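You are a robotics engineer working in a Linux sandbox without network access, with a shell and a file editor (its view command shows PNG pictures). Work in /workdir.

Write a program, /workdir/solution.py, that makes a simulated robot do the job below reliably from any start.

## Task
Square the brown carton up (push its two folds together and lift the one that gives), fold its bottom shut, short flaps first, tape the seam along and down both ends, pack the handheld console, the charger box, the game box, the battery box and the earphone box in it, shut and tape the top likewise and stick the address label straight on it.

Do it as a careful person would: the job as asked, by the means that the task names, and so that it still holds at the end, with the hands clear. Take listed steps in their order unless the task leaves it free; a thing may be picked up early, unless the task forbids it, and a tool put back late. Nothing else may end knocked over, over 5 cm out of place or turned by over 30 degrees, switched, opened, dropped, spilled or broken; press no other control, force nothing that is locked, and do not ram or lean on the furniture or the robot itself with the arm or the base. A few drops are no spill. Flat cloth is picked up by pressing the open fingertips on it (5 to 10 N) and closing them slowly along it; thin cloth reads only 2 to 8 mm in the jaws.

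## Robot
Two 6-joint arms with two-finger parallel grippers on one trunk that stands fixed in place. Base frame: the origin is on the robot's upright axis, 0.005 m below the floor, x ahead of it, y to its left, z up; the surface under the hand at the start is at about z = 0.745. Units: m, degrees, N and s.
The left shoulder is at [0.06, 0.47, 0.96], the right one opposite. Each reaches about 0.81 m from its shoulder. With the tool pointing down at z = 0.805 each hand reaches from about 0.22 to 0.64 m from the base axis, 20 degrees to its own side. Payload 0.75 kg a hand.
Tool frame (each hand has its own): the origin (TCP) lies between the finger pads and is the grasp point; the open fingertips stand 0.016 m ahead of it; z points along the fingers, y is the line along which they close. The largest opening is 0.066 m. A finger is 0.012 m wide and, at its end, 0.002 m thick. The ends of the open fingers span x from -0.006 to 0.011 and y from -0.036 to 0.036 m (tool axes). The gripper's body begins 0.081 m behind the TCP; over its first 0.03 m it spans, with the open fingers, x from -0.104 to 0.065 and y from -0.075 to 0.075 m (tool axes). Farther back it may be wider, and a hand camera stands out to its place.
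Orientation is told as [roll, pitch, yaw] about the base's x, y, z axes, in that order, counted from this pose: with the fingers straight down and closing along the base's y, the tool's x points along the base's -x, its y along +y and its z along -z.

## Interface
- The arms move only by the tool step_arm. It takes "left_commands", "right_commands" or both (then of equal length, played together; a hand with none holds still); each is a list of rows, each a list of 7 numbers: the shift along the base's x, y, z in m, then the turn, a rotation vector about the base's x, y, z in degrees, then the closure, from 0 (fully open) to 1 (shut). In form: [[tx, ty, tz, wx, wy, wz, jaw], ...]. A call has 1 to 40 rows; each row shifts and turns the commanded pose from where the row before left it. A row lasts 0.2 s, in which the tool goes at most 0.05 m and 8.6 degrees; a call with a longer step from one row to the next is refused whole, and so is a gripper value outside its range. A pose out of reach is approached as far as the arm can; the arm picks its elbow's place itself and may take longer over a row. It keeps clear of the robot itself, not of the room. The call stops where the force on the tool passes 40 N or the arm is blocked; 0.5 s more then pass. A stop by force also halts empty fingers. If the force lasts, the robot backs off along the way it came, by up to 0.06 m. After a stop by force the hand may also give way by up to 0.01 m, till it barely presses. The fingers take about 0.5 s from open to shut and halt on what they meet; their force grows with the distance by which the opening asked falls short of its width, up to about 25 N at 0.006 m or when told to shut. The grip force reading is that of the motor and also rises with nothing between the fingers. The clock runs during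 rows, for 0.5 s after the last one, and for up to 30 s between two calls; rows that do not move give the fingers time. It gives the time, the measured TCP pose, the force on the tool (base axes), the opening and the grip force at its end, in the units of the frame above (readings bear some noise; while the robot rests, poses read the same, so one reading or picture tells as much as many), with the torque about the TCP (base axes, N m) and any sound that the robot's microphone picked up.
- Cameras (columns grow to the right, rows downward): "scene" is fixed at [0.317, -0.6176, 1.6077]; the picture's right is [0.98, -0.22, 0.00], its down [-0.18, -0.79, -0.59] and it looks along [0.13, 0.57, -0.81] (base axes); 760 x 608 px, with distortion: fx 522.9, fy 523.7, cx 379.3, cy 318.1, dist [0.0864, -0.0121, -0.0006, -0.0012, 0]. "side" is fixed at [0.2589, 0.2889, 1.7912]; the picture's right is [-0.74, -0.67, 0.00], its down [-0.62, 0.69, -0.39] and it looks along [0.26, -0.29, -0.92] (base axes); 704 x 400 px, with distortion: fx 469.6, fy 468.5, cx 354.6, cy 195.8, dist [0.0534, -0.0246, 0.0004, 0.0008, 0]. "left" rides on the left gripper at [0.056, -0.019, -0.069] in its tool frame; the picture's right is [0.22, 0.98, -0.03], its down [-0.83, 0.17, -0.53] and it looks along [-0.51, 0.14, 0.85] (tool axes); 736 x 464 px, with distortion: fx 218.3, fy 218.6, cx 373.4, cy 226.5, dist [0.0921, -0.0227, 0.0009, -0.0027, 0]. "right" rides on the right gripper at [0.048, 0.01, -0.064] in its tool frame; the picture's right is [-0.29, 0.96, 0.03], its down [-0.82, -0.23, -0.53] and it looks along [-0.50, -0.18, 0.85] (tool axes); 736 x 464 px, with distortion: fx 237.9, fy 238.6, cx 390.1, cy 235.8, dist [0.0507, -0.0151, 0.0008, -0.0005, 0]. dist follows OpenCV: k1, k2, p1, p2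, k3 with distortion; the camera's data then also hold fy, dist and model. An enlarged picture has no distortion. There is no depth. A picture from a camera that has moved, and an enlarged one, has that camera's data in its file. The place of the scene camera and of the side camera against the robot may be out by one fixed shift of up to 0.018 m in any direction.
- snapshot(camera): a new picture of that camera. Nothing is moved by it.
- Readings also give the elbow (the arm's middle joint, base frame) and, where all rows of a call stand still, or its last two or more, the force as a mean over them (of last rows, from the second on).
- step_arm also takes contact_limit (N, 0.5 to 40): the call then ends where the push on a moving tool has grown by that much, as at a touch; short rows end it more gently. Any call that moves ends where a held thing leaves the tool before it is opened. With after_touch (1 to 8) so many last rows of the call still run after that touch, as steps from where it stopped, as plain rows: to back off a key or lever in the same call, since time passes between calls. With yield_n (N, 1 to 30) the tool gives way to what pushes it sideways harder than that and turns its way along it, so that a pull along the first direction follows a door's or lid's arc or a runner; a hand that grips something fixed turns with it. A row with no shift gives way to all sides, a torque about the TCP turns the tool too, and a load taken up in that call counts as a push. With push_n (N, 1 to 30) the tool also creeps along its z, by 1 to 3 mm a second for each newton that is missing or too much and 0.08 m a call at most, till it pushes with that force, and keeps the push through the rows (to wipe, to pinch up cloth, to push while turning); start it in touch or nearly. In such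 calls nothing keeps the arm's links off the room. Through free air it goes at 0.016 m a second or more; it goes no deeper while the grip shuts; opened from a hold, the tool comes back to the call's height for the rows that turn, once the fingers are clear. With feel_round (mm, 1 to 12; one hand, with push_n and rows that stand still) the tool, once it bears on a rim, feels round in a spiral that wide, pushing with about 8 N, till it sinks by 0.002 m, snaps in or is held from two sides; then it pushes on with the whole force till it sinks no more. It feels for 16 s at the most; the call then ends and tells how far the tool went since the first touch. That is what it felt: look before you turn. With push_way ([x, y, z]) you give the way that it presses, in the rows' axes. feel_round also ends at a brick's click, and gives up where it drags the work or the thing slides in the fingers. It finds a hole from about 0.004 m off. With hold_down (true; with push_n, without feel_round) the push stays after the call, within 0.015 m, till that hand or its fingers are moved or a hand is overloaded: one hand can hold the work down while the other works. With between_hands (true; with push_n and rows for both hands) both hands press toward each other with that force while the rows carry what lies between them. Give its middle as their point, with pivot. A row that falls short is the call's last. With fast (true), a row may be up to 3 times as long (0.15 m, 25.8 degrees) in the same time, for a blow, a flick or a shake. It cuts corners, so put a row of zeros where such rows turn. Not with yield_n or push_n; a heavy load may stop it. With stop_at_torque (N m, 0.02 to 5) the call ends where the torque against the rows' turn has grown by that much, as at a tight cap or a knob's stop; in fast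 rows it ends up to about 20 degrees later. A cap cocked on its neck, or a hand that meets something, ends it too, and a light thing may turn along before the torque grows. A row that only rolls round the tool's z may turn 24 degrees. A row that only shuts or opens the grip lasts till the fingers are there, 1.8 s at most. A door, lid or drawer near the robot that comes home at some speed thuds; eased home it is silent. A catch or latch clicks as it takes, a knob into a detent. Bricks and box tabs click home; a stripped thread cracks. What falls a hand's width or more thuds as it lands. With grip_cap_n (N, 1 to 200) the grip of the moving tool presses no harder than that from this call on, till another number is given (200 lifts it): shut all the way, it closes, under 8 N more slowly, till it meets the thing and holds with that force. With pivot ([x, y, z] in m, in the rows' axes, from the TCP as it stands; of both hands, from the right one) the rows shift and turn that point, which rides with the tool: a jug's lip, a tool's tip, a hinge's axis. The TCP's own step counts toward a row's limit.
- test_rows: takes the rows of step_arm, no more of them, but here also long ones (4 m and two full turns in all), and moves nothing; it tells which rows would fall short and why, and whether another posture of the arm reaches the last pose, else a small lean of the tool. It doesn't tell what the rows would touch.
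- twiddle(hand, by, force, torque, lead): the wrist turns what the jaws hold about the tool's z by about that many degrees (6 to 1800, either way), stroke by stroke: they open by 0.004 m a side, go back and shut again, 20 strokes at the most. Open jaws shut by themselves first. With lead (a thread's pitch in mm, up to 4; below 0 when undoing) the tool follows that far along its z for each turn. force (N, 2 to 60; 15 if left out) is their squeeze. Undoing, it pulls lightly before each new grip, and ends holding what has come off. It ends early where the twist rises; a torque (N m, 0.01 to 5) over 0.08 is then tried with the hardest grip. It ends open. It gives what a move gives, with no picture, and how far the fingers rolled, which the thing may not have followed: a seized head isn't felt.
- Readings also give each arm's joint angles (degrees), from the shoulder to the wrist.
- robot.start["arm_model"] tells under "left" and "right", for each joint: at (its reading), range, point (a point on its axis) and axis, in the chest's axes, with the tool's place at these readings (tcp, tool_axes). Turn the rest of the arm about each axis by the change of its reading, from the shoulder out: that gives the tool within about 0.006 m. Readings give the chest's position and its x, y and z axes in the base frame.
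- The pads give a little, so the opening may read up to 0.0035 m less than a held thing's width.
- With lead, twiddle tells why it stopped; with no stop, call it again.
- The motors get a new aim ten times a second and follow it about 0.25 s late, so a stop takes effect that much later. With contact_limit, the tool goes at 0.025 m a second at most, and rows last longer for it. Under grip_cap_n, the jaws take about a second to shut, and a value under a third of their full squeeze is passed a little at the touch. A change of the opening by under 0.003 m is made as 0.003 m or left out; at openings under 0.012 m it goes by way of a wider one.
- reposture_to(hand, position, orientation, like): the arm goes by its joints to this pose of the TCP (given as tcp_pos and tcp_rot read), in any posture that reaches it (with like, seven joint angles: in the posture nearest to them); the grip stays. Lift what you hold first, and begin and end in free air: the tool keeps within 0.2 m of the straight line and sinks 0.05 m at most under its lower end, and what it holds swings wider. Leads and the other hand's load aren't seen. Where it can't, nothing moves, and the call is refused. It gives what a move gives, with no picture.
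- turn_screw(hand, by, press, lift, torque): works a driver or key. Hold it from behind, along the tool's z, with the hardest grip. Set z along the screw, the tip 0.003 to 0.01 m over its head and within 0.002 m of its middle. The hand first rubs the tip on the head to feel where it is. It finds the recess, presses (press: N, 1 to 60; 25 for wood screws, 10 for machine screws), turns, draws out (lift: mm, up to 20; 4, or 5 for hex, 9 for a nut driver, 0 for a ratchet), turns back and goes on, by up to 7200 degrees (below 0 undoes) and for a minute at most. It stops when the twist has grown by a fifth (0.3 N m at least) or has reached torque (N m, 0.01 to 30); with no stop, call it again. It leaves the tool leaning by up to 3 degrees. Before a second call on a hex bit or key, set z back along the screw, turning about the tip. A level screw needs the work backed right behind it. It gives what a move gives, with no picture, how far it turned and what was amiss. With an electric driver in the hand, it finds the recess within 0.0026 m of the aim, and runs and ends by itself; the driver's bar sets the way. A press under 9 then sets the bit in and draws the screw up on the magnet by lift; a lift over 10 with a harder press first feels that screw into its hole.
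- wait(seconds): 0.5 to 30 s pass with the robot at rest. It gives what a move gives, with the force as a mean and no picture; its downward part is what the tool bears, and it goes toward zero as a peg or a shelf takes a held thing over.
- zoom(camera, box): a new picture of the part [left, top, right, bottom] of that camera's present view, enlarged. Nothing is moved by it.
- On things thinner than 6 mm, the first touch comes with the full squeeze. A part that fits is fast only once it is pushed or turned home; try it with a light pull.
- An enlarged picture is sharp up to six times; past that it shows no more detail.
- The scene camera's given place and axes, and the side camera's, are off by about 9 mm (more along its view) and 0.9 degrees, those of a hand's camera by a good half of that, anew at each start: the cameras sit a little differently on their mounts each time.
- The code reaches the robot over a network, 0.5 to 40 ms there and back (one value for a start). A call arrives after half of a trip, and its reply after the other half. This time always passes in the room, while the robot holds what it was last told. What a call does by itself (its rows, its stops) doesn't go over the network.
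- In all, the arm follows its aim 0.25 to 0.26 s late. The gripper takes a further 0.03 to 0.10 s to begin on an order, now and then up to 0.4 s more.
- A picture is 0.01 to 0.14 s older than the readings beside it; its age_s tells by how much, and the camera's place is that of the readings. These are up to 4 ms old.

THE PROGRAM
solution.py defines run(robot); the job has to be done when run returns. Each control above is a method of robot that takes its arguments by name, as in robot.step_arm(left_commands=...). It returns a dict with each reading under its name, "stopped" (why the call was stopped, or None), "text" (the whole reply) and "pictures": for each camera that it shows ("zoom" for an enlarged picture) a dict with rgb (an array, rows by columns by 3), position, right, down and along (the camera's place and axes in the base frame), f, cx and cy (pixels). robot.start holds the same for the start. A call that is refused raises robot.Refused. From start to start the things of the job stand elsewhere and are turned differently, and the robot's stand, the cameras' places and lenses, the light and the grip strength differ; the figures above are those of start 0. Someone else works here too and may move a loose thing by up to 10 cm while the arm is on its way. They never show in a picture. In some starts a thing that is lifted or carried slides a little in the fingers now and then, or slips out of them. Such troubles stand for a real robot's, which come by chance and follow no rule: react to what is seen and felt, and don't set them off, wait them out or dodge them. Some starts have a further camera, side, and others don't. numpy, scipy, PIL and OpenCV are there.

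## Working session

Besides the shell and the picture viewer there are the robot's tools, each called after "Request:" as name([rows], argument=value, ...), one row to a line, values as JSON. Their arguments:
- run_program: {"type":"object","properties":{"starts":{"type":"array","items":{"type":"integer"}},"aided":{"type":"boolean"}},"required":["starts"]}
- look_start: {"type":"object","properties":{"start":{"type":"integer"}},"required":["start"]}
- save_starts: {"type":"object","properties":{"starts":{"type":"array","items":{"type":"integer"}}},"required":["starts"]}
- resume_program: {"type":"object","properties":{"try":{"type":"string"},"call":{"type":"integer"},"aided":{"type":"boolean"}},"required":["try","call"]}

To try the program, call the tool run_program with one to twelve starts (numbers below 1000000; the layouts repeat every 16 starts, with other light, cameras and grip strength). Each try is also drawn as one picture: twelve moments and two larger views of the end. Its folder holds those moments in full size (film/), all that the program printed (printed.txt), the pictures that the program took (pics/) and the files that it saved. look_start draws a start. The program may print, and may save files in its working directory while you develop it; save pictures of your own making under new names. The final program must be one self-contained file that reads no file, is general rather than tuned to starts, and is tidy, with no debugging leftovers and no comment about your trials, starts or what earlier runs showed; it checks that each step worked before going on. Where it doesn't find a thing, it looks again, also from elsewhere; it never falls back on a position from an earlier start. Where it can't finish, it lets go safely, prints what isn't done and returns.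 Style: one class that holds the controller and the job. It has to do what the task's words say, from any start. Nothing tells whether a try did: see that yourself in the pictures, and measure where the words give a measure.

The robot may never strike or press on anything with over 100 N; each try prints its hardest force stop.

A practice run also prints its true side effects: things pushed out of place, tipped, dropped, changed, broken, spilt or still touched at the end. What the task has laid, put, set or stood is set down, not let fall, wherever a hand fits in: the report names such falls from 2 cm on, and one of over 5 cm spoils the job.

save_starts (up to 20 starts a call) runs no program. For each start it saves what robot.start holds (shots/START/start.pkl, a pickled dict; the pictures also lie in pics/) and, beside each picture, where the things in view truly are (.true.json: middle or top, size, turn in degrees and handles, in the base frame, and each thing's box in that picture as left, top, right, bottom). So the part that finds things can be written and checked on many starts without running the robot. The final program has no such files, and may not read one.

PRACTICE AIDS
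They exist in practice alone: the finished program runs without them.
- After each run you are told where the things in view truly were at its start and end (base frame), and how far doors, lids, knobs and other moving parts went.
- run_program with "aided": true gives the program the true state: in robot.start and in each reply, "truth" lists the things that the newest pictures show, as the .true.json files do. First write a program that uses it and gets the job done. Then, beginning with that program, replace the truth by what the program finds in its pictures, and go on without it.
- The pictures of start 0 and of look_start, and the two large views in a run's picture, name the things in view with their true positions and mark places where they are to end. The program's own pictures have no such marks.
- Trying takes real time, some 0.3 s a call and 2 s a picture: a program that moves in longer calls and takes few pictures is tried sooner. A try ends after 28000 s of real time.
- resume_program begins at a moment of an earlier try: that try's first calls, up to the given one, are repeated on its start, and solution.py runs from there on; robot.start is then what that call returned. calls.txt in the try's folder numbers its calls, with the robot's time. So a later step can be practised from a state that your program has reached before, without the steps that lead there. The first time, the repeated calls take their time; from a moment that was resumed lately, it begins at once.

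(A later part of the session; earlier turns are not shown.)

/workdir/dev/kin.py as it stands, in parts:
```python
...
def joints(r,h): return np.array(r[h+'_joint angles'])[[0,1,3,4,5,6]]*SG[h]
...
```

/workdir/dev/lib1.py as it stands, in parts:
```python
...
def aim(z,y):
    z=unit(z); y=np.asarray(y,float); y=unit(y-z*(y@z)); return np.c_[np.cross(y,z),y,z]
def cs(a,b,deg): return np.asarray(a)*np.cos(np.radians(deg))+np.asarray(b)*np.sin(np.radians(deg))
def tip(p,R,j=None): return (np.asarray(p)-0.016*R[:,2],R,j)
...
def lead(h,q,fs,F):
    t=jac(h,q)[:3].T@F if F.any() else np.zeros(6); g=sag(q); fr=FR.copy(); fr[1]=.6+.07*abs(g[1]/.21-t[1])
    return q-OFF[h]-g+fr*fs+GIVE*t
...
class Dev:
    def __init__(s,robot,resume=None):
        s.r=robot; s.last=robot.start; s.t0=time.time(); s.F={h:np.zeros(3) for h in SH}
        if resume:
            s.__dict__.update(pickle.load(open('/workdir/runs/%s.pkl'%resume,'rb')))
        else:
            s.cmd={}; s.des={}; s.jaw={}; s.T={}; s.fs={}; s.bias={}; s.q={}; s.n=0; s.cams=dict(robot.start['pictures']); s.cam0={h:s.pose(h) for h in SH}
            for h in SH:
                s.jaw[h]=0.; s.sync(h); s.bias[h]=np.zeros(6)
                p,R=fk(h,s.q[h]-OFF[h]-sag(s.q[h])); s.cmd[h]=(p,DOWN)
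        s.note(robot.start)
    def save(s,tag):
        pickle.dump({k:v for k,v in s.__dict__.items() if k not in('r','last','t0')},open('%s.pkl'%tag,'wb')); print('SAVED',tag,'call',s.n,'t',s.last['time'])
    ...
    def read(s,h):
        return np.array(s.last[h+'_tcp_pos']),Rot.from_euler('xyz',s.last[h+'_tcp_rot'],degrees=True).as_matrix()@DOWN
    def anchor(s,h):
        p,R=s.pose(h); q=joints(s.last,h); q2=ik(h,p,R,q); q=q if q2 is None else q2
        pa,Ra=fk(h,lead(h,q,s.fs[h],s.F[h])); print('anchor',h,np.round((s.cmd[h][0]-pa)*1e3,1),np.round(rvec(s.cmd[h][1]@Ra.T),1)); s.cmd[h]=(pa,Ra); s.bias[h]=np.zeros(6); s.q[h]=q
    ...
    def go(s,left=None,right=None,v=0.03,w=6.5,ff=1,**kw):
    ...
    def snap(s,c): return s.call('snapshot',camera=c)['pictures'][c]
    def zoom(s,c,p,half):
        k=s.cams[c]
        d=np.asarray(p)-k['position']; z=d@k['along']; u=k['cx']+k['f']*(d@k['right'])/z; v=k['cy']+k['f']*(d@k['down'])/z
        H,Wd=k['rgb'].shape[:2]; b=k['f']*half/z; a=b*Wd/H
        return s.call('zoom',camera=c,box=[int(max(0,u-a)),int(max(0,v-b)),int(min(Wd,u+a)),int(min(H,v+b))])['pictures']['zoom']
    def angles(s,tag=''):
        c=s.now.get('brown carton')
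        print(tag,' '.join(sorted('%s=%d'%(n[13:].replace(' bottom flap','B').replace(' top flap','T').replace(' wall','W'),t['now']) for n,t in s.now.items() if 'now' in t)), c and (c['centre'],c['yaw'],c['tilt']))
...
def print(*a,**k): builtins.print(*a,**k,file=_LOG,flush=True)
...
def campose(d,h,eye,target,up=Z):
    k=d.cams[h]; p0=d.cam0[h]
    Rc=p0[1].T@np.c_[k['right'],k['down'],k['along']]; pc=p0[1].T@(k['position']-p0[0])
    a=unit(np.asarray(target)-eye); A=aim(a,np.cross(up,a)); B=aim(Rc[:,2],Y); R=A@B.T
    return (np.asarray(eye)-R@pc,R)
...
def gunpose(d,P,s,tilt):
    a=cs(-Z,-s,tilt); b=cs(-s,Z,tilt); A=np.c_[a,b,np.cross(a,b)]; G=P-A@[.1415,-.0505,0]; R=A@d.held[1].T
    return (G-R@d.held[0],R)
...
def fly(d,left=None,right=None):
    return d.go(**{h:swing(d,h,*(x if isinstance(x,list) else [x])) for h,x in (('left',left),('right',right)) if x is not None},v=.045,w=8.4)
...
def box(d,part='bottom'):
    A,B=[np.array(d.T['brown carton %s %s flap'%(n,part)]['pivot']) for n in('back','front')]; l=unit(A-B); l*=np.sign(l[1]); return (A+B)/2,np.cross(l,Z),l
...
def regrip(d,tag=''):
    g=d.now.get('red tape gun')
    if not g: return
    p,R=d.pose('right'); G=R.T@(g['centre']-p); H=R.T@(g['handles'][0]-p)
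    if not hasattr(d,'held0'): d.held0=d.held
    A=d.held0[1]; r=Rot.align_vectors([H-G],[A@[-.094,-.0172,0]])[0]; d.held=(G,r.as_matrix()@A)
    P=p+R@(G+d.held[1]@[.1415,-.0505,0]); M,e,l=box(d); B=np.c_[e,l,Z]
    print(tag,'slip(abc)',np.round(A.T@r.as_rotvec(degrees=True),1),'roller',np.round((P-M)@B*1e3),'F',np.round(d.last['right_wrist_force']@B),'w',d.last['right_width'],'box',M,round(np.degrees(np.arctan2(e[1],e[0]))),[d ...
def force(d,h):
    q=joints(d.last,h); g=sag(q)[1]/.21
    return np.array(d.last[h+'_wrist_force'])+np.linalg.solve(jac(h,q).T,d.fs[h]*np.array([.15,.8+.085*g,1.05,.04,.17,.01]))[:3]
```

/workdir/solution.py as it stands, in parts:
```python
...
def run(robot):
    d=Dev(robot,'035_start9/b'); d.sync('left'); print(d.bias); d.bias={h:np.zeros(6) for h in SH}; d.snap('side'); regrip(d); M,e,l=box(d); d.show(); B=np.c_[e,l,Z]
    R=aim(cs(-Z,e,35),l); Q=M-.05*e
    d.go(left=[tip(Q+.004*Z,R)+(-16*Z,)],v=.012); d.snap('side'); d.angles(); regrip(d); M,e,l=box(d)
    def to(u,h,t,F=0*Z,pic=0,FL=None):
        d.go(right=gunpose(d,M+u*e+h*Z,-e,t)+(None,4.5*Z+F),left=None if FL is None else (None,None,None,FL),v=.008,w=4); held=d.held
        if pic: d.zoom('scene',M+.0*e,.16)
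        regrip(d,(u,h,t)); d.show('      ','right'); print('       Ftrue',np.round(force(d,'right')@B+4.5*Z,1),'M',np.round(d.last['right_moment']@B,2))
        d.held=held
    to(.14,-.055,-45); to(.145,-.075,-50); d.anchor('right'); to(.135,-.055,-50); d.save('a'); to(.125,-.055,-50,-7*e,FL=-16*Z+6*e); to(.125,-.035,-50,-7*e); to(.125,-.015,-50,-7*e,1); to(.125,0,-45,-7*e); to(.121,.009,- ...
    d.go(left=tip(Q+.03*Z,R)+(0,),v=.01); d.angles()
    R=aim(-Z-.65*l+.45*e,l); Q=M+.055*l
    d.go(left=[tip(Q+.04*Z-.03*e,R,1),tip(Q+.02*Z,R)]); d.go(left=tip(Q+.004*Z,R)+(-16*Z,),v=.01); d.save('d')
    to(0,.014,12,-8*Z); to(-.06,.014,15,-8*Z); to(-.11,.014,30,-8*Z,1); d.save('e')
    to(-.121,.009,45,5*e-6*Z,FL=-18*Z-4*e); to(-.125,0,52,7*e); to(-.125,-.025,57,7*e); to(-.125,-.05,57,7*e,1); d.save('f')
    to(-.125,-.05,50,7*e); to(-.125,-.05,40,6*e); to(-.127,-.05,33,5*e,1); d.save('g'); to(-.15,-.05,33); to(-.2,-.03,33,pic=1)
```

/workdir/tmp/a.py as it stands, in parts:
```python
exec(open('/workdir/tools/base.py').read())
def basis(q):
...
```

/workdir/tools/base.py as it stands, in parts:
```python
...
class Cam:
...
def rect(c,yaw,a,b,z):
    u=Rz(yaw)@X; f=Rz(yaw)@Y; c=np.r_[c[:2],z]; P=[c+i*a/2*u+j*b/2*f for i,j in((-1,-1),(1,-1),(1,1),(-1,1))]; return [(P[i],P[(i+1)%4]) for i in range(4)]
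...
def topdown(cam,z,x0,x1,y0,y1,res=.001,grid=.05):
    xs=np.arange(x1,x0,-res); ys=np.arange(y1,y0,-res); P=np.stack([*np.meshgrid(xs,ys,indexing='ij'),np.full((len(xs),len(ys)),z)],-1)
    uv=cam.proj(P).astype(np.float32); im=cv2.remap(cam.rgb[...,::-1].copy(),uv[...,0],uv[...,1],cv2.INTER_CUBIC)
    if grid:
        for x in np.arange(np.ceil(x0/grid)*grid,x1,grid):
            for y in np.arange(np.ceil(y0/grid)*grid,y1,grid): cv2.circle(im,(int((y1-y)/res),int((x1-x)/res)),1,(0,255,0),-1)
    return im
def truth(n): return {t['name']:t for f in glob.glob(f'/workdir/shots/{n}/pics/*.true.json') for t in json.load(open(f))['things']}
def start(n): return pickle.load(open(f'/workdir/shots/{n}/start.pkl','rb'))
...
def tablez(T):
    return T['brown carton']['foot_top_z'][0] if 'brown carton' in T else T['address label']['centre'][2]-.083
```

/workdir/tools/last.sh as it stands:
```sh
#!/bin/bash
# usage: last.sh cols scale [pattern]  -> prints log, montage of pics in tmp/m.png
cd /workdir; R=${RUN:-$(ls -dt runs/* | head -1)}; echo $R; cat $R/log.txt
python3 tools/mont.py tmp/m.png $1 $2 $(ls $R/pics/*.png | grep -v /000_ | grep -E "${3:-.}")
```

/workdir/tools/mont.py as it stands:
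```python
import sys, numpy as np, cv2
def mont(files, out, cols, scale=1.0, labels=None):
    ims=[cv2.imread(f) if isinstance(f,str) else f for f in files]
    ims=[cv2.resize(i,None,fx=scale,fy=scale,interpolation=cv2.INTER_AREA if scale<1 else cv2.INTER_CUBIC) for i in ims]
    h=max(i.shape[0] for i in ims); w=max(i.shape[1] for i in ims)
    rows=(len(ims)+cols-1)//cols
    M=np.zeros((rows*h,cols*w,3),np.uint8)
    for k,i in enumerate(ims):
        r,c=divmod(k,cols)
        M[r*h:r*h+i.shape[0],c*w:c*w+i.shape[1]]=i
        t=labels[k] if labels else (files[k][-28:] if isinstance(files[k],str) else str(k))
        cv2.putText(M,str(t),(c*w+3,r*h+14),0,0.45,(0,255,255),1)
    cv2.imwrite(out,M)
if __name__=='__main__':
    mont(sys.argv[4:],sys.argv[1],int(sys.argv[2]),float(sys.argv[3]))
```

```bash
cd /workdir; tools/last.sh 3 .6 '2.._zoom' | cut -c1-130
```

```text
runs/040_start9
{'left': array([-0.0003,  0.0026, -0.0006,  0.2998,  0.2091,  0.0821]), 'right': array([-0.0002, -0.0001, -0.01  , -0.1836,  0.919
 slip(abc) [-0.7  3.8  4.5] roller [126.   5. -29.] F [ 7. -0. -6.] w 0.0222 box [ 0.3975 -0.001   0.917 ] -38 [77.2, 78.3] []
 l [0.357 0.03  0.936] err [0. 0. 0.] [0. 0. 0.] F [-1  1  5] w 0.066 q [-63  14 104  36  26 -53]
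 r [ 0.61  -0.152  1.   ] err [-2.2 10.2 12. ] [ 0.4 -2.3  1.5] F [ 6 -5 -6] w 0.0222 q [ 12  41  58  68  66 -36]
 backB=90 backW=90 frontB=90 leftB=90 leftT=0 leftW=89 rightB=90 ([0.347, -0.059, 0.867], -38.0, 90)
 slip(abc) [-0.9  5.   4.7] roller [126.   7. -29.] F [ 5. -1. -7.] w 0.0225 box [0.394 0.002 0.917] -38 [90.3, 90.0] []
(0.14, -0.055, -45) slip(abc) [-0.8  4.4  3.1] roller [141.   8. -31.] F [-11. -10.  -6.] w 0.022 box [0.394 0.002 0.917] -38 [90.
       r [ 0.627 -0.164  0.985] err [ 4.5  2.9 22.7] [ 0.8 -2.1 -0.4] F [-15  -2  -6] w 0.022 q [ 10  46  54  70  68 -35]
       Ftrue [ 1.2  1.9 -0.2] M [-0.04 -0.34 -0.13]
(0.145, -0.075, -50) slip(abc) [-0.8  4.1  3.2] roller [146.   6. -50.] F [-11. -11.  -4.] w 0.022 box [0.394 0.002 0.917] -38 [90
       r [ 0.636 -0.172  0.953] err [ 3.3  3.3 24.2] [ 0.6 -2.4 -0.4] F [-15  -2  -4] w 0.022 q [  9  52  50  74  71 -35]
       Ftrue [1.7 2.4 0.8] M [-0.08 -0.3  -0.15]
anchor right [ -2.   -2.9 -24.7] [-0.6  2.4  0.4]
(0.135, -0.055, -50) slip(abc) [-0.9  4.9  3.6] roller [132.   1. -54.] F [ 8.  8. -7.] w 0.022 box [0.394 0.002 0.917] -38 [90.3,
       r [ 0.625 -0.168  0.945] err [ 1.   1.1 -4.2] [ 0.2  0.8 -0.1] F [12  1 -7] w 0.022 q [  9  51  53  74  71 -34]
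       Ftrue [-3.7 -4.  -1.7] M [ 0.04 -0.17 -0.07]
SAVED a call 159 t 269.3
(0.125, -0.055, -50) slip(abc) [-0.9  4.8  3.9] roller [126.  -1. -57.] F [19. 12. -6.] w 0.022 box [0.394  0.0025 0.917 ] -38 [90
       r [ 0.617 -0.164  0.948] err [ 0.3 -0.5 -1. ] [-0.1 -1.3  0.6] F [22 -2 -6] w 0.022 q [ 10  49  57  74  70 -37]
       Ftrue [ 7.7  0.4 -0.6] M [-0.05 -0.63  0.21]
  !! ['heard: rip']
(0.125, -0.035, -50) slip(abc) [-0.8  4.4  5.2] roller [125.  -3. -42.] F [  6.   1. -10.] w 0.0225 box [0.394  0.0025 0.917 ] -38
       r [ 0.615 -0.162  0.966] err [-1.5  1.  -2.7] [-0.2 -1.3  0.7] F [  5  -3 -10] w 0.0225 q [ 10  47  56  73  70 -35]
       Ftrue [ 7.4  2.7 -1.7] M [ 0.04 -0.84 -0.28]
(0.125, -0.015, -50) slip(abc) [-0.8  4.2  5.3] roller [126.  -4. -24.] F [ 6.  1. -9.] w 0.0225 box [0.394  0.0025 0.917 ] -38 [9
       r [ 0.614 -0.162  0.985] err [-2.1  1.4 -3.9] [-0.5 -1.3  0.9] F [ 5 -3 -9] w 0.0225 q [ 10  46  54  72  71 -32]
       Ftrue [ 7.2  2.6 -1.5] M [ 0.1  -0.82 -0.19]
  !! ['heard: rip']
(0.125, 0, -45) slip(abc) [-0.7  4.1  5.6] roller [125.  -6. -10.] F [16. 11. -4.] w 0.0225 box [0.394  0.0025 0.917 ] -38 [90.3, 
       r [ 0.607 -0.157  1.012] err [-2.4  0.7 -4.5] [-0.2 -1.   1.1] F [20 -1 -4] w 0.0225 q [ 12  42  55  68  70 -31]
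       Ftrue [ 5.5 -0.6 -1. ] M [ 0.07 -0.7   0.15]
(0.121, 0.009, -30) slip(abc) [-0.9  4.7  5.8] roller [126.  -6. -13.] F [14. 11. -2.] w 0.0227 box [0.394  0.0025 0.917 ] -38 [90
       r [ 0.583 -0.139  1.041] err [  1.   -2.  -18.3] [-1.   0.3  0.9] F [18  0 -2] w 0.0227 q [ 17  32  62  57  62 -32]
       Ftrue [ 5.4  0.2 -0.6] M [ 0.05 -0.59  0.17]
(0.11, 0.014, -15) slip(abc) [-0.7  4.1  5.8] roller [126.  -9. -13.] F [11. 13. -2.] w 0.0227 box [0.394  0.0025 0.917 ] -38 [90.
       r [ 0.552 -0.114  1.066] err [  9.2  -6.9 -23.1] [-2.   0.8  0.2] F [16  3 -2] w 0.0227 q [ 24  23  68  42  53 -29]
       Ftrue [ 4.7  2.4 -1.1] M [-0.05 -0.47  0.25]
(0.09, 0.014, 5) slip(abc) [-0.5  3.   8.7] roller [126. -14. -14.] F [ 9. 10. -3.] w 0.0238 box [0.394  0.0025 0.917 ] -38 [90.3,
       r [ 0.494 -0.069  1.08 ] err [ 13.4  -9.9 -24.6] [-3.4  0.1  0.4] F [13  2 -3] w 0.0238 q [ 39  15  77  12  41 -15]
       Ftrue [ 5.8 -0.5 -2.4] M [-0.06 -0.94  0.07]
(0.07, 0.014, 10) slip(abc) [-0.4  1.9 12.6] roller [126. -16. -10.] F [11. 11. -3.] w 0.0257 box [0.394  0.0025 0.917 ] -38 [90.3
       r [ 0.47  -0.05   1.081] err [ 16.6 -11.8 -24.2] [-4.1 -0.6  0.7] F [15  2 -3] w 0.0257 q [45 13 79  0 39 -6]
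       Ftrue [ 9.3  1.  -2.5] M [ 0.09 -1.22  0.1 ]
SAVED c call 169 t 282.7
 backB=56 backW=91 frontB=55 leftB=88 leftW=88 rightB=88 rightW=88 ([0.292, -0.013, 0.867], -38.0, 90)
SAVED d call 172 t 287.2
  !! ['heard: rip']
(0, 0.014, 12) slip(abc) [-0.7  3.6 11.1] roller [125. -16. -11.] F [10. -8. -8.] w 0.025 box [0.3425 0.0545 0.917 ] -41 [90.3, 53
       r [ 0.408 -0.002  1.085] err [ 14.8 -10.3 -20.1] [-4.  -0.9  0.2] F [  2 -12  -8] w 0.025 q [ 57  13  79 -15  42  12]
       Ftrue [ 7.7  2.  -0.2] M [ 0.18 -1.12  0.1 ]
(-0.06, 0.014, 15) slip(abc) [-0.1  0.7 18.3] roller [103. -13.  10.] F [12. -6. -4.] w 0.029 box [0.343  0.0725 0.917 ] -53 [90.3
       r [0.351 0.044 1.098] err [13.  -6.7 -7.1] [-3.  -1.8  0.8] F [  2 -13  -4] w 0.029 q [ 67  16  74 -26  47  23]
       Ftrue [6.4 1.7 4.4] M [ 0.08 -0.98  0.4 ]
(-0.11, 0.014, 30) slip(abc) [-0.2  0.9 17.4] roller [ 87. -32.  12.] F [13.  2. -8.] w 0.0288 box [0.362  0.1105 0.917 ] -82 [90.
       r [0.274 0.104 1.081] err [ 10.5  -5.1 -14.1] [-2.2  0.3 -0.6] F [  4 -12  -8] w 0.0288 q [ 82  28  60 -44  62  32]
       Ftrue [3.4 4.6 1.4] M [ 0.15 -0.32  0.39]
SAVED e call 176 t 295.4
(-0.121, 0.009, 45) slip(abc) [-0.8  4.1 11.1] roller [ 59. -35.  18.] F [15.  0. -1.] w 0.0248 box [0.361  0.1105 0.917 ] -82 [90
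       r [0.243 0.133 1.073] err [20.8 -7.6  3.1] [-0.3 -0.4 -1.6] F [  2 -15  -1] w 0.0248 q [ 88  39  47 -56  72  30]
       Ftrue [-0.7  5.   8.3] M [ 0.07 -0.33  0.09]
(-0.125, 0, 52) slip(abc) [-0.8  4.5 10.5] roller [ 55. -32.  22.] F [17.  2.  0.] w 0.0248 box [0.361  0.1105 0.917 ] -82 [90.3, 
       r [0.233 0.143 1.064] err [26.9 -9.6 16.2] [ 1.1 -1.2 -2.5] F [  4 -16   0] w 0.0248 q [ 90  45  42 -62  76  28]
       Ftrue [-1.6  7.1  9.9] M [ 0.13 -0.42  0.11]
(-0.125, -0.025, 57) slip(abc) [-0.8  4.4 10.7] roller [ 58. -23.  30.] F [ 9.  5. 14.] w 0.0248 box [0.361  0.1105 0.917 ] -82 [9
       r [0.23  0.149 1.054] err [ 32.5 -10.1  40.6] [ 1.3 -3.8 -2.4] F [ 6 -8 14] w 0.0248 q [ 92  49  40 -68  78  28]
       Ftrue [-6.1 15.5 22.8] M [ 0.22 -1.39  0.1 ]
  !! ['heard: snap']
(-0.125, -0.05, 57) slip(abc) [-2.5 13.8 13.7] roller [33.  9. 14.] F [ 4.  3. 11.] w 0.032 box [0.357  0.1095 0.9165] -82 [90.3, 
       r [0.227 0.153 1.02 ] err [29.  -6.8 32.3] [-0.1 -4.2 -1.2] F [ 3 -4 11] w 0.032 q [ 92  50  45 -69  76  31]
       Ftrue [ 6.6 -3.2 12.1] M [ 0.7  -1.92 -0.09]
SAVED f call 181 t 301.8
(-0.125, -0.05, 50) slip(abc) [-2.6 14.3 14.7] roller [30.  6. 14.] F [-12.   1.   9.] w 0.033 box [0.3575 0.1095 0.9165] -82 [90.
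       r [0.231 0.143 1.037] err [21.2 -7.2 35.1] [ 0.3 -3.3 -0.4] F [-1 12  9] w 0.033 q [ 90  42  51 -64  71  35]
       Ftrue [ 3.4 -4.2 11.3] M [ 0.45 -1.78 -0.16]
(-0.125, -0.05, 40) slip(abc) [-2.5 13.8 15.4] roller [26.  1. 14.] F [-11.  -2.  10.] w 0.033 box [0.359  0.11   0.9165] -82 [90.
       r [0.239 0.131 1.06 ] err [ 9.3 -4.5 40.1] [ 1.2 -3.9  1.2] F [-4 10 10] w 0.033 q [ 88  34  60 -59  64  39]
       Ftrue [-0.2 -5.6 12. ] M [ 0.54 -1.83 -0.2 ]
(-0.127, -0.05, 33) slip(abc) [-2.7 15.  12.9] roller [ 10. -11.   8.] F [-9. -3. 12.] w 0.0307 box [0.361  0.1105 0.917 ] -82 [90
       r [0.245 0.123 1.074] err [ 2.  -2.4 44.2] [ 2.7 -3.3  1.4] F [-4  9 12] w 0.0307 q [ 86  29  64 -54  59  41]
       Ftrue [-0.8 -6.6 13.6] M [ 0.55 -1.42 -0.31]
SAVED g call 185 t 305.9
(-0.15, -0.05, 33) slip(abc) [-3.5 19.  13.1] roller [-19. -22.   0.] F [11. -2.  8.] w 0.0305 box [0.361  0.1105 0.917 ] -82 [90.
       r [0.225 0.138 1.061] err [ 0.6 -1.  32.2] [ 1.9 -2.7  1.6] F [ -1 -11   8] w 0.0305 q [ 88  33  59 -53  62  41]
       Ftrue [-2.9  2.3 16. ] M [ 0.71 -1.04 -0.14]
(-0.2, -0.03, 33) slip(abc) [-4.6 25.3  8.1] roller [-68. -35.   6.] F [19.  4.  1.] w 0.024 box [0.359  0.1105 0.9165] -82 [90.3,
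       r [0.207 0.162 1.069] err [21.6 -7.3 20.1] [ 1.3 -2.3 -1.6] F [  7 -18   1] w 0.024 q [ 91  43  38 -50  72  35]
       Ftrue [ 0.3  9.  13.4] M [ 0.67 -1.07 -0.26]
```

View /workdir/tmp/m.png

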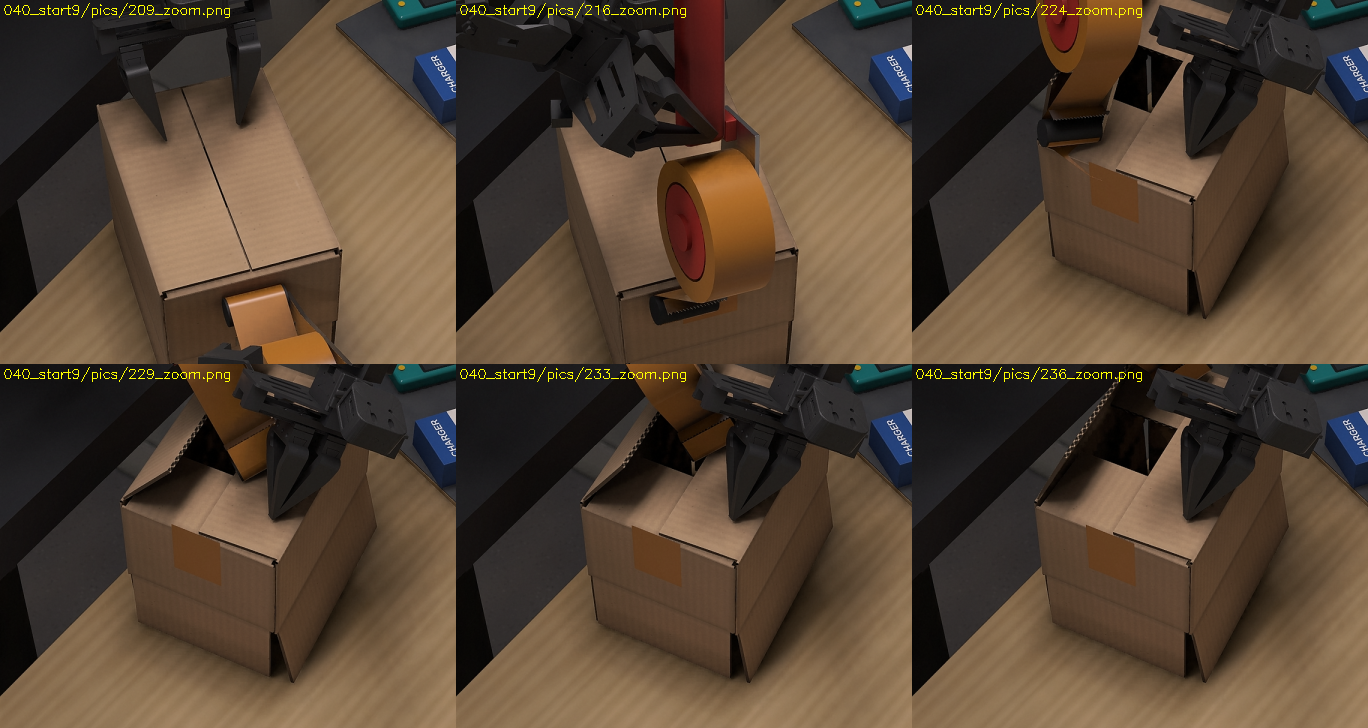

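```bash
cd /workdir; cat > dev/e26.py <<'E'
def run(robot):
    d=Dev(robot,'040_start9/a'); d.snap('side'); regrip(d); M,e,l=box(d); B=np.c_[e,l,Z]
    R=aim(cs(-Z,e,35),l); Q=M-.05*e
    def to(u,h,t,F=0*Z,pic=0,FL=None):
        d.go(right=gunpose(d,M+u*e+h*Z,-e,t)+(None,4.5*Z+F),left=None if FL is None else (None,None,None,FL),v=.008,w=4); held=d.held
        if pic: d.zoom('scene',M+.0*e,.16)
        regrip(d,(u,h,t)); print('       Ftrue',np.round(force(d,'right')@B+4.5*Z,1),'M',np.round(d.last['right_moment']@B,2),np.round(joints(d.last,'right')))
        d.held=held
    to(.125,-.05,-50,-7*e,FL=-16*Z+6*e); to(.123,0,-45,-7*e); to(.121,.012,-35,-6*e); to(.117,.022,-25,-3*e,FL=-14*Z); to(.107,.02,-15); to(.105,.014,-5,-8*Z);  to(.07,.014,10,-8*Z,1); d.save('c')
    d.go(left=tip(Q+.03*Z,R)+(0,),v=.01); d.angles()
    R=aim(-Z-.65*l+.45*e,l); Q=M+.055*l
    d.go(left=[tip(Q+.04*Z-.03*e,R,1),tip(Q+.02*Z,R)]); d.go(left=tip(Q+.004*Z,R)+(-14*Z,),v=.01); d.save('d')
    to(0,.014,12,-8*Z); to(-.06,.014,15,-8*Z); to(-.105,.014,25,-8*Z,1); d.save('e')
    to(-.12,.014,35,-7*Z,FL=-16*Z-4*e); to(-.132,.008,45,-4*Z); to(-.132,-.008,52); to(-.123,-.01,57,7*e); to(-.123,-.03,57,7*e); to(-.123,-.05,57,7*e,1); d.save('f')
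    to(-.125,-.05,50,6*e); to(-.125,-.05,40,5*e); to(-.127,-.05,33,4*e); d.save('g'); to(-.15,-.05,33); to(-.16,.03,20,pic=1)
    d.go(left=[tip(Q+.05*Z,R,0)+(0,)]); fly(d,right=gunpose(d,M+.1*e-.15*l+.08*Z,-e,-10)); fly(d,left=campose(d,'left',M-.22*e+.03*l+.1*Z,M-.13*e-.06*Z,e)); d.snap('left'); d.zoom('side',M,.15); d.save('h')
E
cat dev/lib1.py dev/e26.py > solution.py;  sed 's/; regrip(d); M,e/; M,e/' -i solution.py; python3 tools/dry.py 9 040_start9/a;  cat dev/lib1.py dev/e26.py > solution.py
```

```text
dry ok, 45 s
```

Request:
resume_program(try="040_start9", call=159, aided=true)

```text
start 9: the program ran to its end; ended at 317 s after 34 calls; force stops 5, the hardest at 40 N; side effects: pk gun is still touched; picture: runs/041_start9/film.png
truly, at the start (base frame, m): brown carton middle [0.445, 0.083, 0.742], turned -89.0 degrees; handheld console middle [0.365, 0.463, 0.758], turned -125.0 degrees; brown carton inside top [0.4, 0.082, 0.819], turned -89.0 degrees; charger box middle [0.446, 0.345, 0.766], turned 147.0 degrees; game box middle [0.476, 0.452, 0.758], turned -5.0 degrees; battery box middle [0.55, 0.344, 0.759], turned -125.0 degrees; earphone box middle [0.582, 0.459, 0.762], turned -120.0 degrees; address label middle [0.39, -0.376, 0.823], turned -91.0 degrees; brown carton back bottom flap middle [0.359, -0.069, 0.751], turned to 0.0 degrees (shut 90.0, open 0.0); brown carton right bottom flap middle [0.363, -0.104, 0.744], turned to -0.0 degrees (shut 90.0, open 0.0); brown carton back wall middle [0.448, -0.067, 0.751], turned to 178.0 degrees (shut 90.0, open 0.0); brown carton front bottom flap middle [0.356, 0.081, 0.742], turned to 0.0 degrees (shut 90.0, open 0.0); brown carton right wall middle [0.448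, -0.102, 0.744], turned to 2.0 degrees (shut 90.0, open 0.0); brown carton left bottom flap middle [0.359, 0.116, 0.748], turned to 0.0 degrees (shut 90.0, open 0.0); brown carton left wall middle [0.444, 0.118, 0.748], turned to 2.0 degrees (shut 90.0, open 0.0); brown carton back top flap middle [0.536, -0.065, 0.751], turned to 0.0 degrees (shut 90.0, open 0.0)
truly, at the end (base frame, m): brown carton middle [0.446, -0.125, 0.867], turned -25.0 degrees; handheld console middle [0.365, 0.463, 0.758], turned -125.0 degrees; brown carton inside top [0.478, -0.055, 0.911], turned -25.0 degrees; charger box middle [0.446, 0.345, 0.766], turned 147.0 degrees; game box middle [0.476, 0.452, 0.758], turned -5.0 degrees; battery box middle [0.55, 0.344, 0.759], turned -125.0 degrees; earphone box middle [0.582, 0.459, 0.762], turned -120.0 degrees; address label middle [0.39, -0.376, 0.823], turned -91.0 degrees; red tape gun middle [0.443, -0.218, 1.135], turned 143.0 degrees; brown carton left wall middle [0.377, -0.009, 0.867], turned to 89.7 degrees (shut 90.0, open 0.0); brown carton left bottom flap middle [0.411, -0.025, 0.913], turned to 90.0 degrees (shut 90.0, open 0.0); brown carton left top flap middle [0.377, -0.008, 0.782], turned to -0.1 degrees (shut 90.0, open 0.0); brown carton back bottom flap middle [0.495, -0.02, 0.917], turned to 90.3 degrees (shut 90.0, open 0.0); brown carton back wall middle [0.511, 0.014, 0.867], turned to 90.3 degrees (shut 90.0, open 0.0); brown carton front bottom flap middle [0.462, -0.09, 0.917], turned to 90.3 degrees (shut 90.0, open 0.0); brown carton back top flap middle [0.51, 0.013, 0.778], turned to 1.4 degrees (shut 90.0, open 0.0)
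truly, parts that move: brown carton back bottom flap turns from 90 (shut) to 0 (open) degrees: 0 at the start, 0 to 90.3 on the way, 90.3 at the end; brown carton right bottom flap turns from 90 (shut) to 0 (open) degrees: -0 at the start, -0 to 90 on the way, 90 at the end; brown carton back wall turns from 90 (shut) to 0 (open) degrees: 178 at the start, 90.1 to 178 on the way, 90.3 at the end; brown carton front bottom flap turns from 90 (shut) to 0 (open) degrees: 0 at the start, 0 to 90.3 on the way, 90.3 at the end; brown carton right wall turns from 90 (shut) to 0 (open) degrees: 2 at the start, 2 to 89.7 on the way, 89.7 at the end; brown carton left bottom flap turns from 90 (shut) to 0 (open) degrees: 0 at the start, 0 to 90 on the way, 90 at the end; brown carton left wall turns from 90 (shut) to 0 (open) degrees: 2 at the start, 2 to 89.9 on the way, 89.7 at the end; brown carton back top flap turns from 90 (shut) to 0 (open) degrees: 0 at the start, 0 to 1.4 on the way, 1.4 at the end
```

```bash
cd /workdir; tools/last.sh 3 .6 '2.._(zoom|left)' | cut -c1-150
```

```text
runs/041_start9
 slip(abc) [-0.9  4.9  3.6] roller [132.   1. -54.] F [ 8.  8. -7.] w 0.022 box [0.394 0.002 0.917] -38 [90.3, 90.0] []
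(0.125, -0.05, -50) slip(abc) [-0.8  4.4  3.2] roller [125.  -3. -54.] F [16.  9. -7.] w 0.022 box [0.394  0.0025 0.917 ] -38 [90.3, 89.9] []
       Ftrue [ 5.  -2.3 -1.8] M [ 0.05 -0.51  0.15] [ 10.  48.  57.  73.  70. -37.]
  !! ['heard: rip, rip']
(0.123, 0, -45) slip(abc) [-0.8  4.4  6.4] roller [125.  -2. -16.] F [  5.   1. -10.] w 0.023 box [0.394  0.0025 0.917 ] -38 [90.3, 89.9] []
       Ftrue [ 6.7  2.8 -1.7] M [ 0.11 -0.83 -0.24] [ 12.  41.  56.  68.  69. -32.]
(0.121, 0.012, -35) slip(abc) [-0.8  4.2  6.9] roller [124.  -3.   2.] F [12. 10. -2.] w 0.023 box [0.394  0.0025 0.917 ] -38 [90.3, 89.9] []
       Ftrue [ 2.8 -1.5 -0.1] M [-0.08 -0.29  0.16] [ 15.  34.  59.  60.  65. -30.]
(0.117, 0.022, -25) slip(abc) [-0.8  4.5  2.3] roller [101.   1.  21.] F [ 9. 13. -2.] w 0.022 box [0.394  0.0025 0.917 ] -38 [90.3, 90.0] []
       Ftrue [ 1.1  1.6 -1.6] M [-0.06  0.06  0.19] [ 20.  28.  62.  52.  60. -28.]
(0.107, 0.02, -15) slip(abc) [-0.9  4.8  2.5] roller [100.   1.  18.] F [ 7. 12. -2.] w 0.022 box [0.394  0.0025 0.917 ] -38 [90.3, 90.0] []
       Ftrue [ 0.8  2.  -1. ] M [-0.15  0.15  0.15] [ 26.  21.  68.  43.  53. -27.]
  !! ['heard: rip']
(0.105, 0.014, -5) slip(abc) [-0.8  4.5  0.6] roller [90.  0. 13.] F [5. 9. 6.] w 0.0217 box [0.394  0.0025 0.917 ] -38 [90.3, 90.1] []
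       Ftrue [ 0.5 -1.5  6.2] M [-0.16  0.46  0.16] [ 32.  16.  73.  30.  46. -21.]
  !! ['heard: rip']
(0.07, 0.014, 10) slip(abc) [-0.9  4.8 -0.4] roller [56.  2. 14.] F [2. 7. 8.] w 0.0217 box [0.394  0.0025 0.917 ] -38 [90.3, 90.3] []
       Ftrue [ 0.7 -2.9  7.8] M [-0.27  0.08  0.06] [47. 11. 78. -0. 39. -1.]
SAVED c call 168 t 282.4
 backB=90 backW=90 frontB=90 leftB=90 leftT=0 leftW=89 rightB=90 ([0.347, -0.058, 0.867], -38.0, 90)
SAVED d call 171 t 286.7
  !! ['heard: rip, rip']
(0, 0.014, 12) slip(abc) [-0.9  4.9 -0.2] roller [-12.   4.  13.] F [ 2. -8.  2.] w 0.0217 box [0.3935 0.002  0.917 ] -38 [90.3, 90.3] []
       Ftrue [ 0.5  1.8 10.9] M [0.07 0.08 0.07] [ 58.  12.  78. -15.  41.  15.]
  !! ['heard: rip, rip']
(-0.06, 0.014, 15) slip(abc) [-0.8  4.6 -0.4] roller [-71.   2.  14.] F [ 4. -7.  2.] w 0.0217 box [0.3935 0.002  0.917 ] -38 [90.3, 90.3] []
       Ftrue [ 0.7  3.1 10.6] M [ 0.1  -0.05  0.09] [ 68.  15.  74. -27.  46.  27.]
  !! ['heard: rip']
(-0.105, 0.014, 25) slip(abc) [-0.7  3.9  0.5] roller [-124.   -1.    1.] F [ 3. -7. -5.] w 0.022 box [0.3935 0.002  0.917 ] -38 [90.3, 90.3] []
       Ftrue [-3.7  4.   3.6] M [0.09 0.16 0.07] [ 80.  24.  63. -40.  58.  35.]
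SAVED e call 175 t 294.2
(-0.12, 0.014, 35) slip(abc) [-0.7  3.9 -0.1] roller [-134.   -3.   -8.] F [  9. -11.  -9.] w 0.0217 box [0.393  0.0015 0.917 ] -38 [90.3, 90.3] []
       Ftrue [0.  1.6 0.5] M [0.15 0.18 0.1 ] [ 86.  33.  54. -48.  67.  33.]
(-0.132, 0.008, 45) slip(abc) [-0.8  4.1  0.2] roller [-146.   -1.  -12.] F [ 11. -13.  -8.] w 0.0217 box [0.393  0.0015 0.917 ] -38 [90.3, 90.3] []
       Ftrue [-4.1  4.3  2.3] M [0.01 0.43 0.19] [ 91.  43.  42. -55.  74.  30.]
(-0.132, -0.008, 52) slip(abc) [-0.7  3.9  0.1] roller [-144.   -1.  -21.] F [ 2. -2. -3.] w 0.0217 box [0.393  0.0015 0.917 ] -38 [90.3, 90.3] []
       Ftrue [-14.8  17.    6.7] M [-0.09  0.32  0.01] [ 93.  48.  39. -60.  77.  29.]
(-0.123, -0.01, 57) slip(abc) [-0.7  3.9 -1.1] roller [-130.    1.  -28.] F [  8. -12.  -5.] w 0.0217 box [0.393  0.0015 0.917 ] -38 [90.3, 90.3] []
       Ftrue [-9.2  7.4  3.9] M [-0.08  0.67  0.15] [ 93.  51.  38. -64.  78.  28.]
(-0.123, -0.03, 57) slip(abc) [-0.8  4.2 -0.6] roller [-128.    1.  -52.] F [-4.  3. -1.] w 0.0217 box [0.393  0.0015 0.917 ] -38 [90.3, 90.3] []
       Ftrue [-2.3  1.   0.1] M [-0.17  0.41 -0.1 ] [ 93.  51.  42. -65.  76.  32.]
(-0.123, -0.05, 57) slip(abc) [-0.7  3.7 -0. ] roller [-126.    1.  -66.] F [-4.  1.  0.] w 0.0217 box [0.393  0.0015 0.917 ] -38 [90.3, 90.3] []
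       Ftrue [-2.3 -1.7  1.4] M [-0.14  0.56 -0.14] [ 93.  51.  45. -66.  76.  36.]
SAVED f call 182 t 302.7
  !! ['heard: snap', 'stopped in row 3 (right hand): the force on the tool passed its limit at 40 N (the readings are from after the stop); the comman
(-0.125, -0.05, 50) slip(abc) [-0.8  4.4 -0.6] roller [-133.   -5. -104.] F [ 8. -9. -4.] w 0.0217 box [0.3935 0.001  0.917 ] -38 [90.3, 90.3] []
       Ftrue [  9.2 -11.3  -3.1] M [0.12 0.31 0.23] [ 92.  50.  50. -62.  72.  38.]
  !! ['stopped in row 5 (right hand): the force on the tool passed its limit at 40 N (the readings are from after the stop); the commanded pose is now
(-0.125, -0.05, 40) slip(abc) [-0.7  3.7 -0.6] roller [-139.   -8. -122.] F [ 6. -8. -6.] w 0.0217 box [0.3945 0.001  0.917 ] -37 [90.3, 90.3] []
       Ftrue [ 7.9 -9.5 -4.3] M [0.09 0.25 0.22] [ 91.  50.  52. -60.  69.  40.]
  !! ['stopped in row 5 (right hand): the force on the tool passed its limit at 40 N (the readings are from after the stop); the commanded pose is now
(-0.127, -0.05, 33) slip(abc) [-0.8  4.3 -0.8] roller [-145.  -14. -143.] F [ 6. -6. -3.] w 0.0217 box [ 0.4035 -0.006   0.917 ] -39 [90.3, 90.3] []
       Ftrue [ 7.2 -7.6 -1.8] M [0.04 0.34 0.19] [ 90.  49.  54. -58.  68.  42.]
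SAVED g call 185 t 307.1
  !! ['stopped in row 6 (right hand): the force on the tool passed its limit at 40 N (the readings are from after the stop); the commanded pose is now
(-0.15, -0.05, 33) slip(abc) [-0.8  4.2 -0.5] roller [-153.  -18. -151.] F [ 6. -7. -4.] w 0.0217 box [ 0.4035 -0.006   0.917 ] -39 [90.3, 90.3] []
       Ftrue [ 7.3 -8.5 -2.3] M [0.11 0.28 0.17] [ 90.  49.  55. -56.  66.  43.]
  !! ['stopped in row 6 (right hand): the force on the tool passed its limit at 40 N (the readings are from after the stop); the commanded pose is now
(-0.16, 0.03, 20) slip(abc) [-0.7  3.9 -0.8] roller [-154.  -22. -163.] F [ 2. -2. -3.] w 0.0217 box [ 0.404 -0.006  0.917] -39 [90.3, 90.3] []
       Ftrue [ 3.  -3.6 -1.8] M [-0.01  0.32  0.1 ] [ 89.  48.  56. -54.  65.  43.]
SAVED h call 193 t 316.8
```

View /workdir/tmp/m.png

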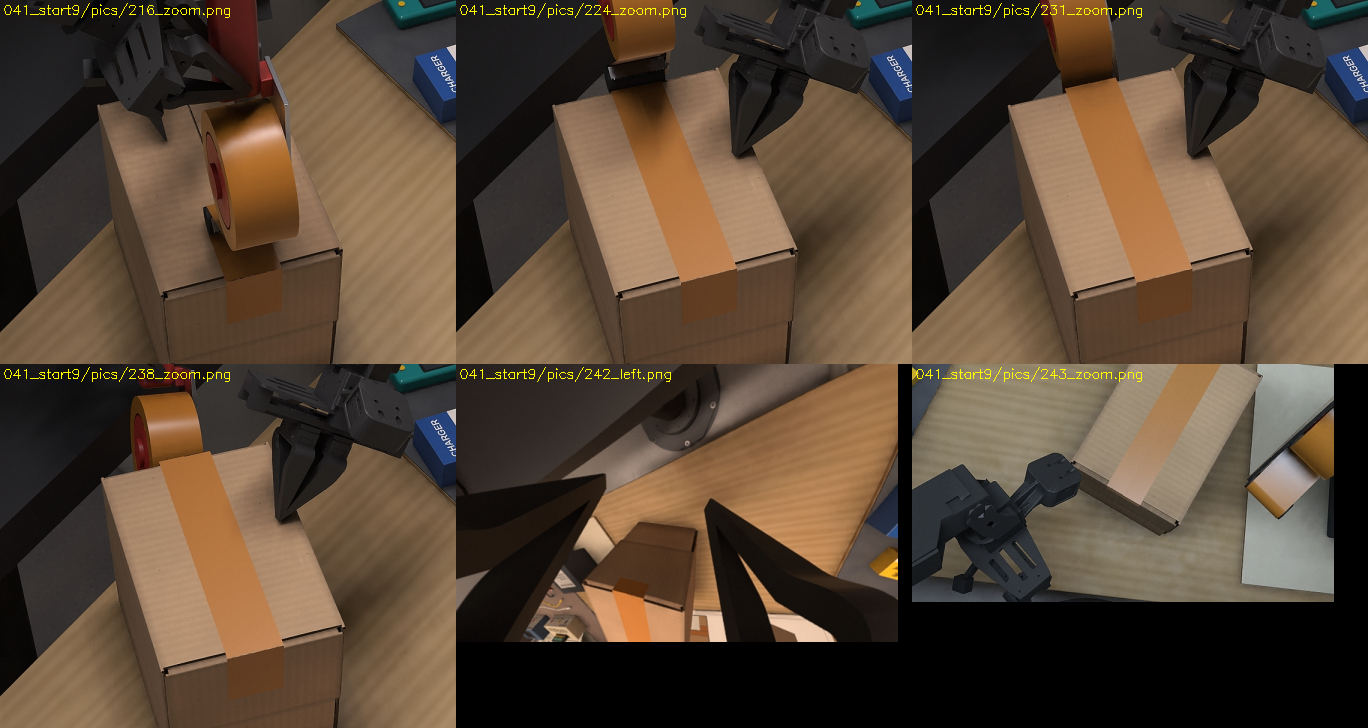

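```bash
cd /workdir
cat > tmp/e.py <<'E'
exec(open('/workdir/tools/base.py').read())
ims=[]
for n in range(16):
    s=start(n); T=truth(n); z=tablez(T); c=Cam(s['pictures']['side']); res=.0034
    im=topdown(c,z,.15,.9,-.6,.65,res,.1); px=lambda P:np.int32([[(.65-p[1])/res,(.9-p[0])/res] for p in P])
    cv2.polylines(im,[px([a for a,b in rect([.4,0],-35,.227,.157,0)])],True,(0,0,255),1); cv2.line(im,*map(tuple,px([(.25,-.6),(.25,.65)])),(255,0,0),1); cv2.putText(im,str(n),(3,14),0,.5,(0,255,255)); ims.append(im)
cv2.imwrite('tmp/m.png',np.vstack([np.hstack(ims[i:i+4]) for i in range(0,16,4)]))
E
python3 tmp/e.py
```

```text
(no output)
```

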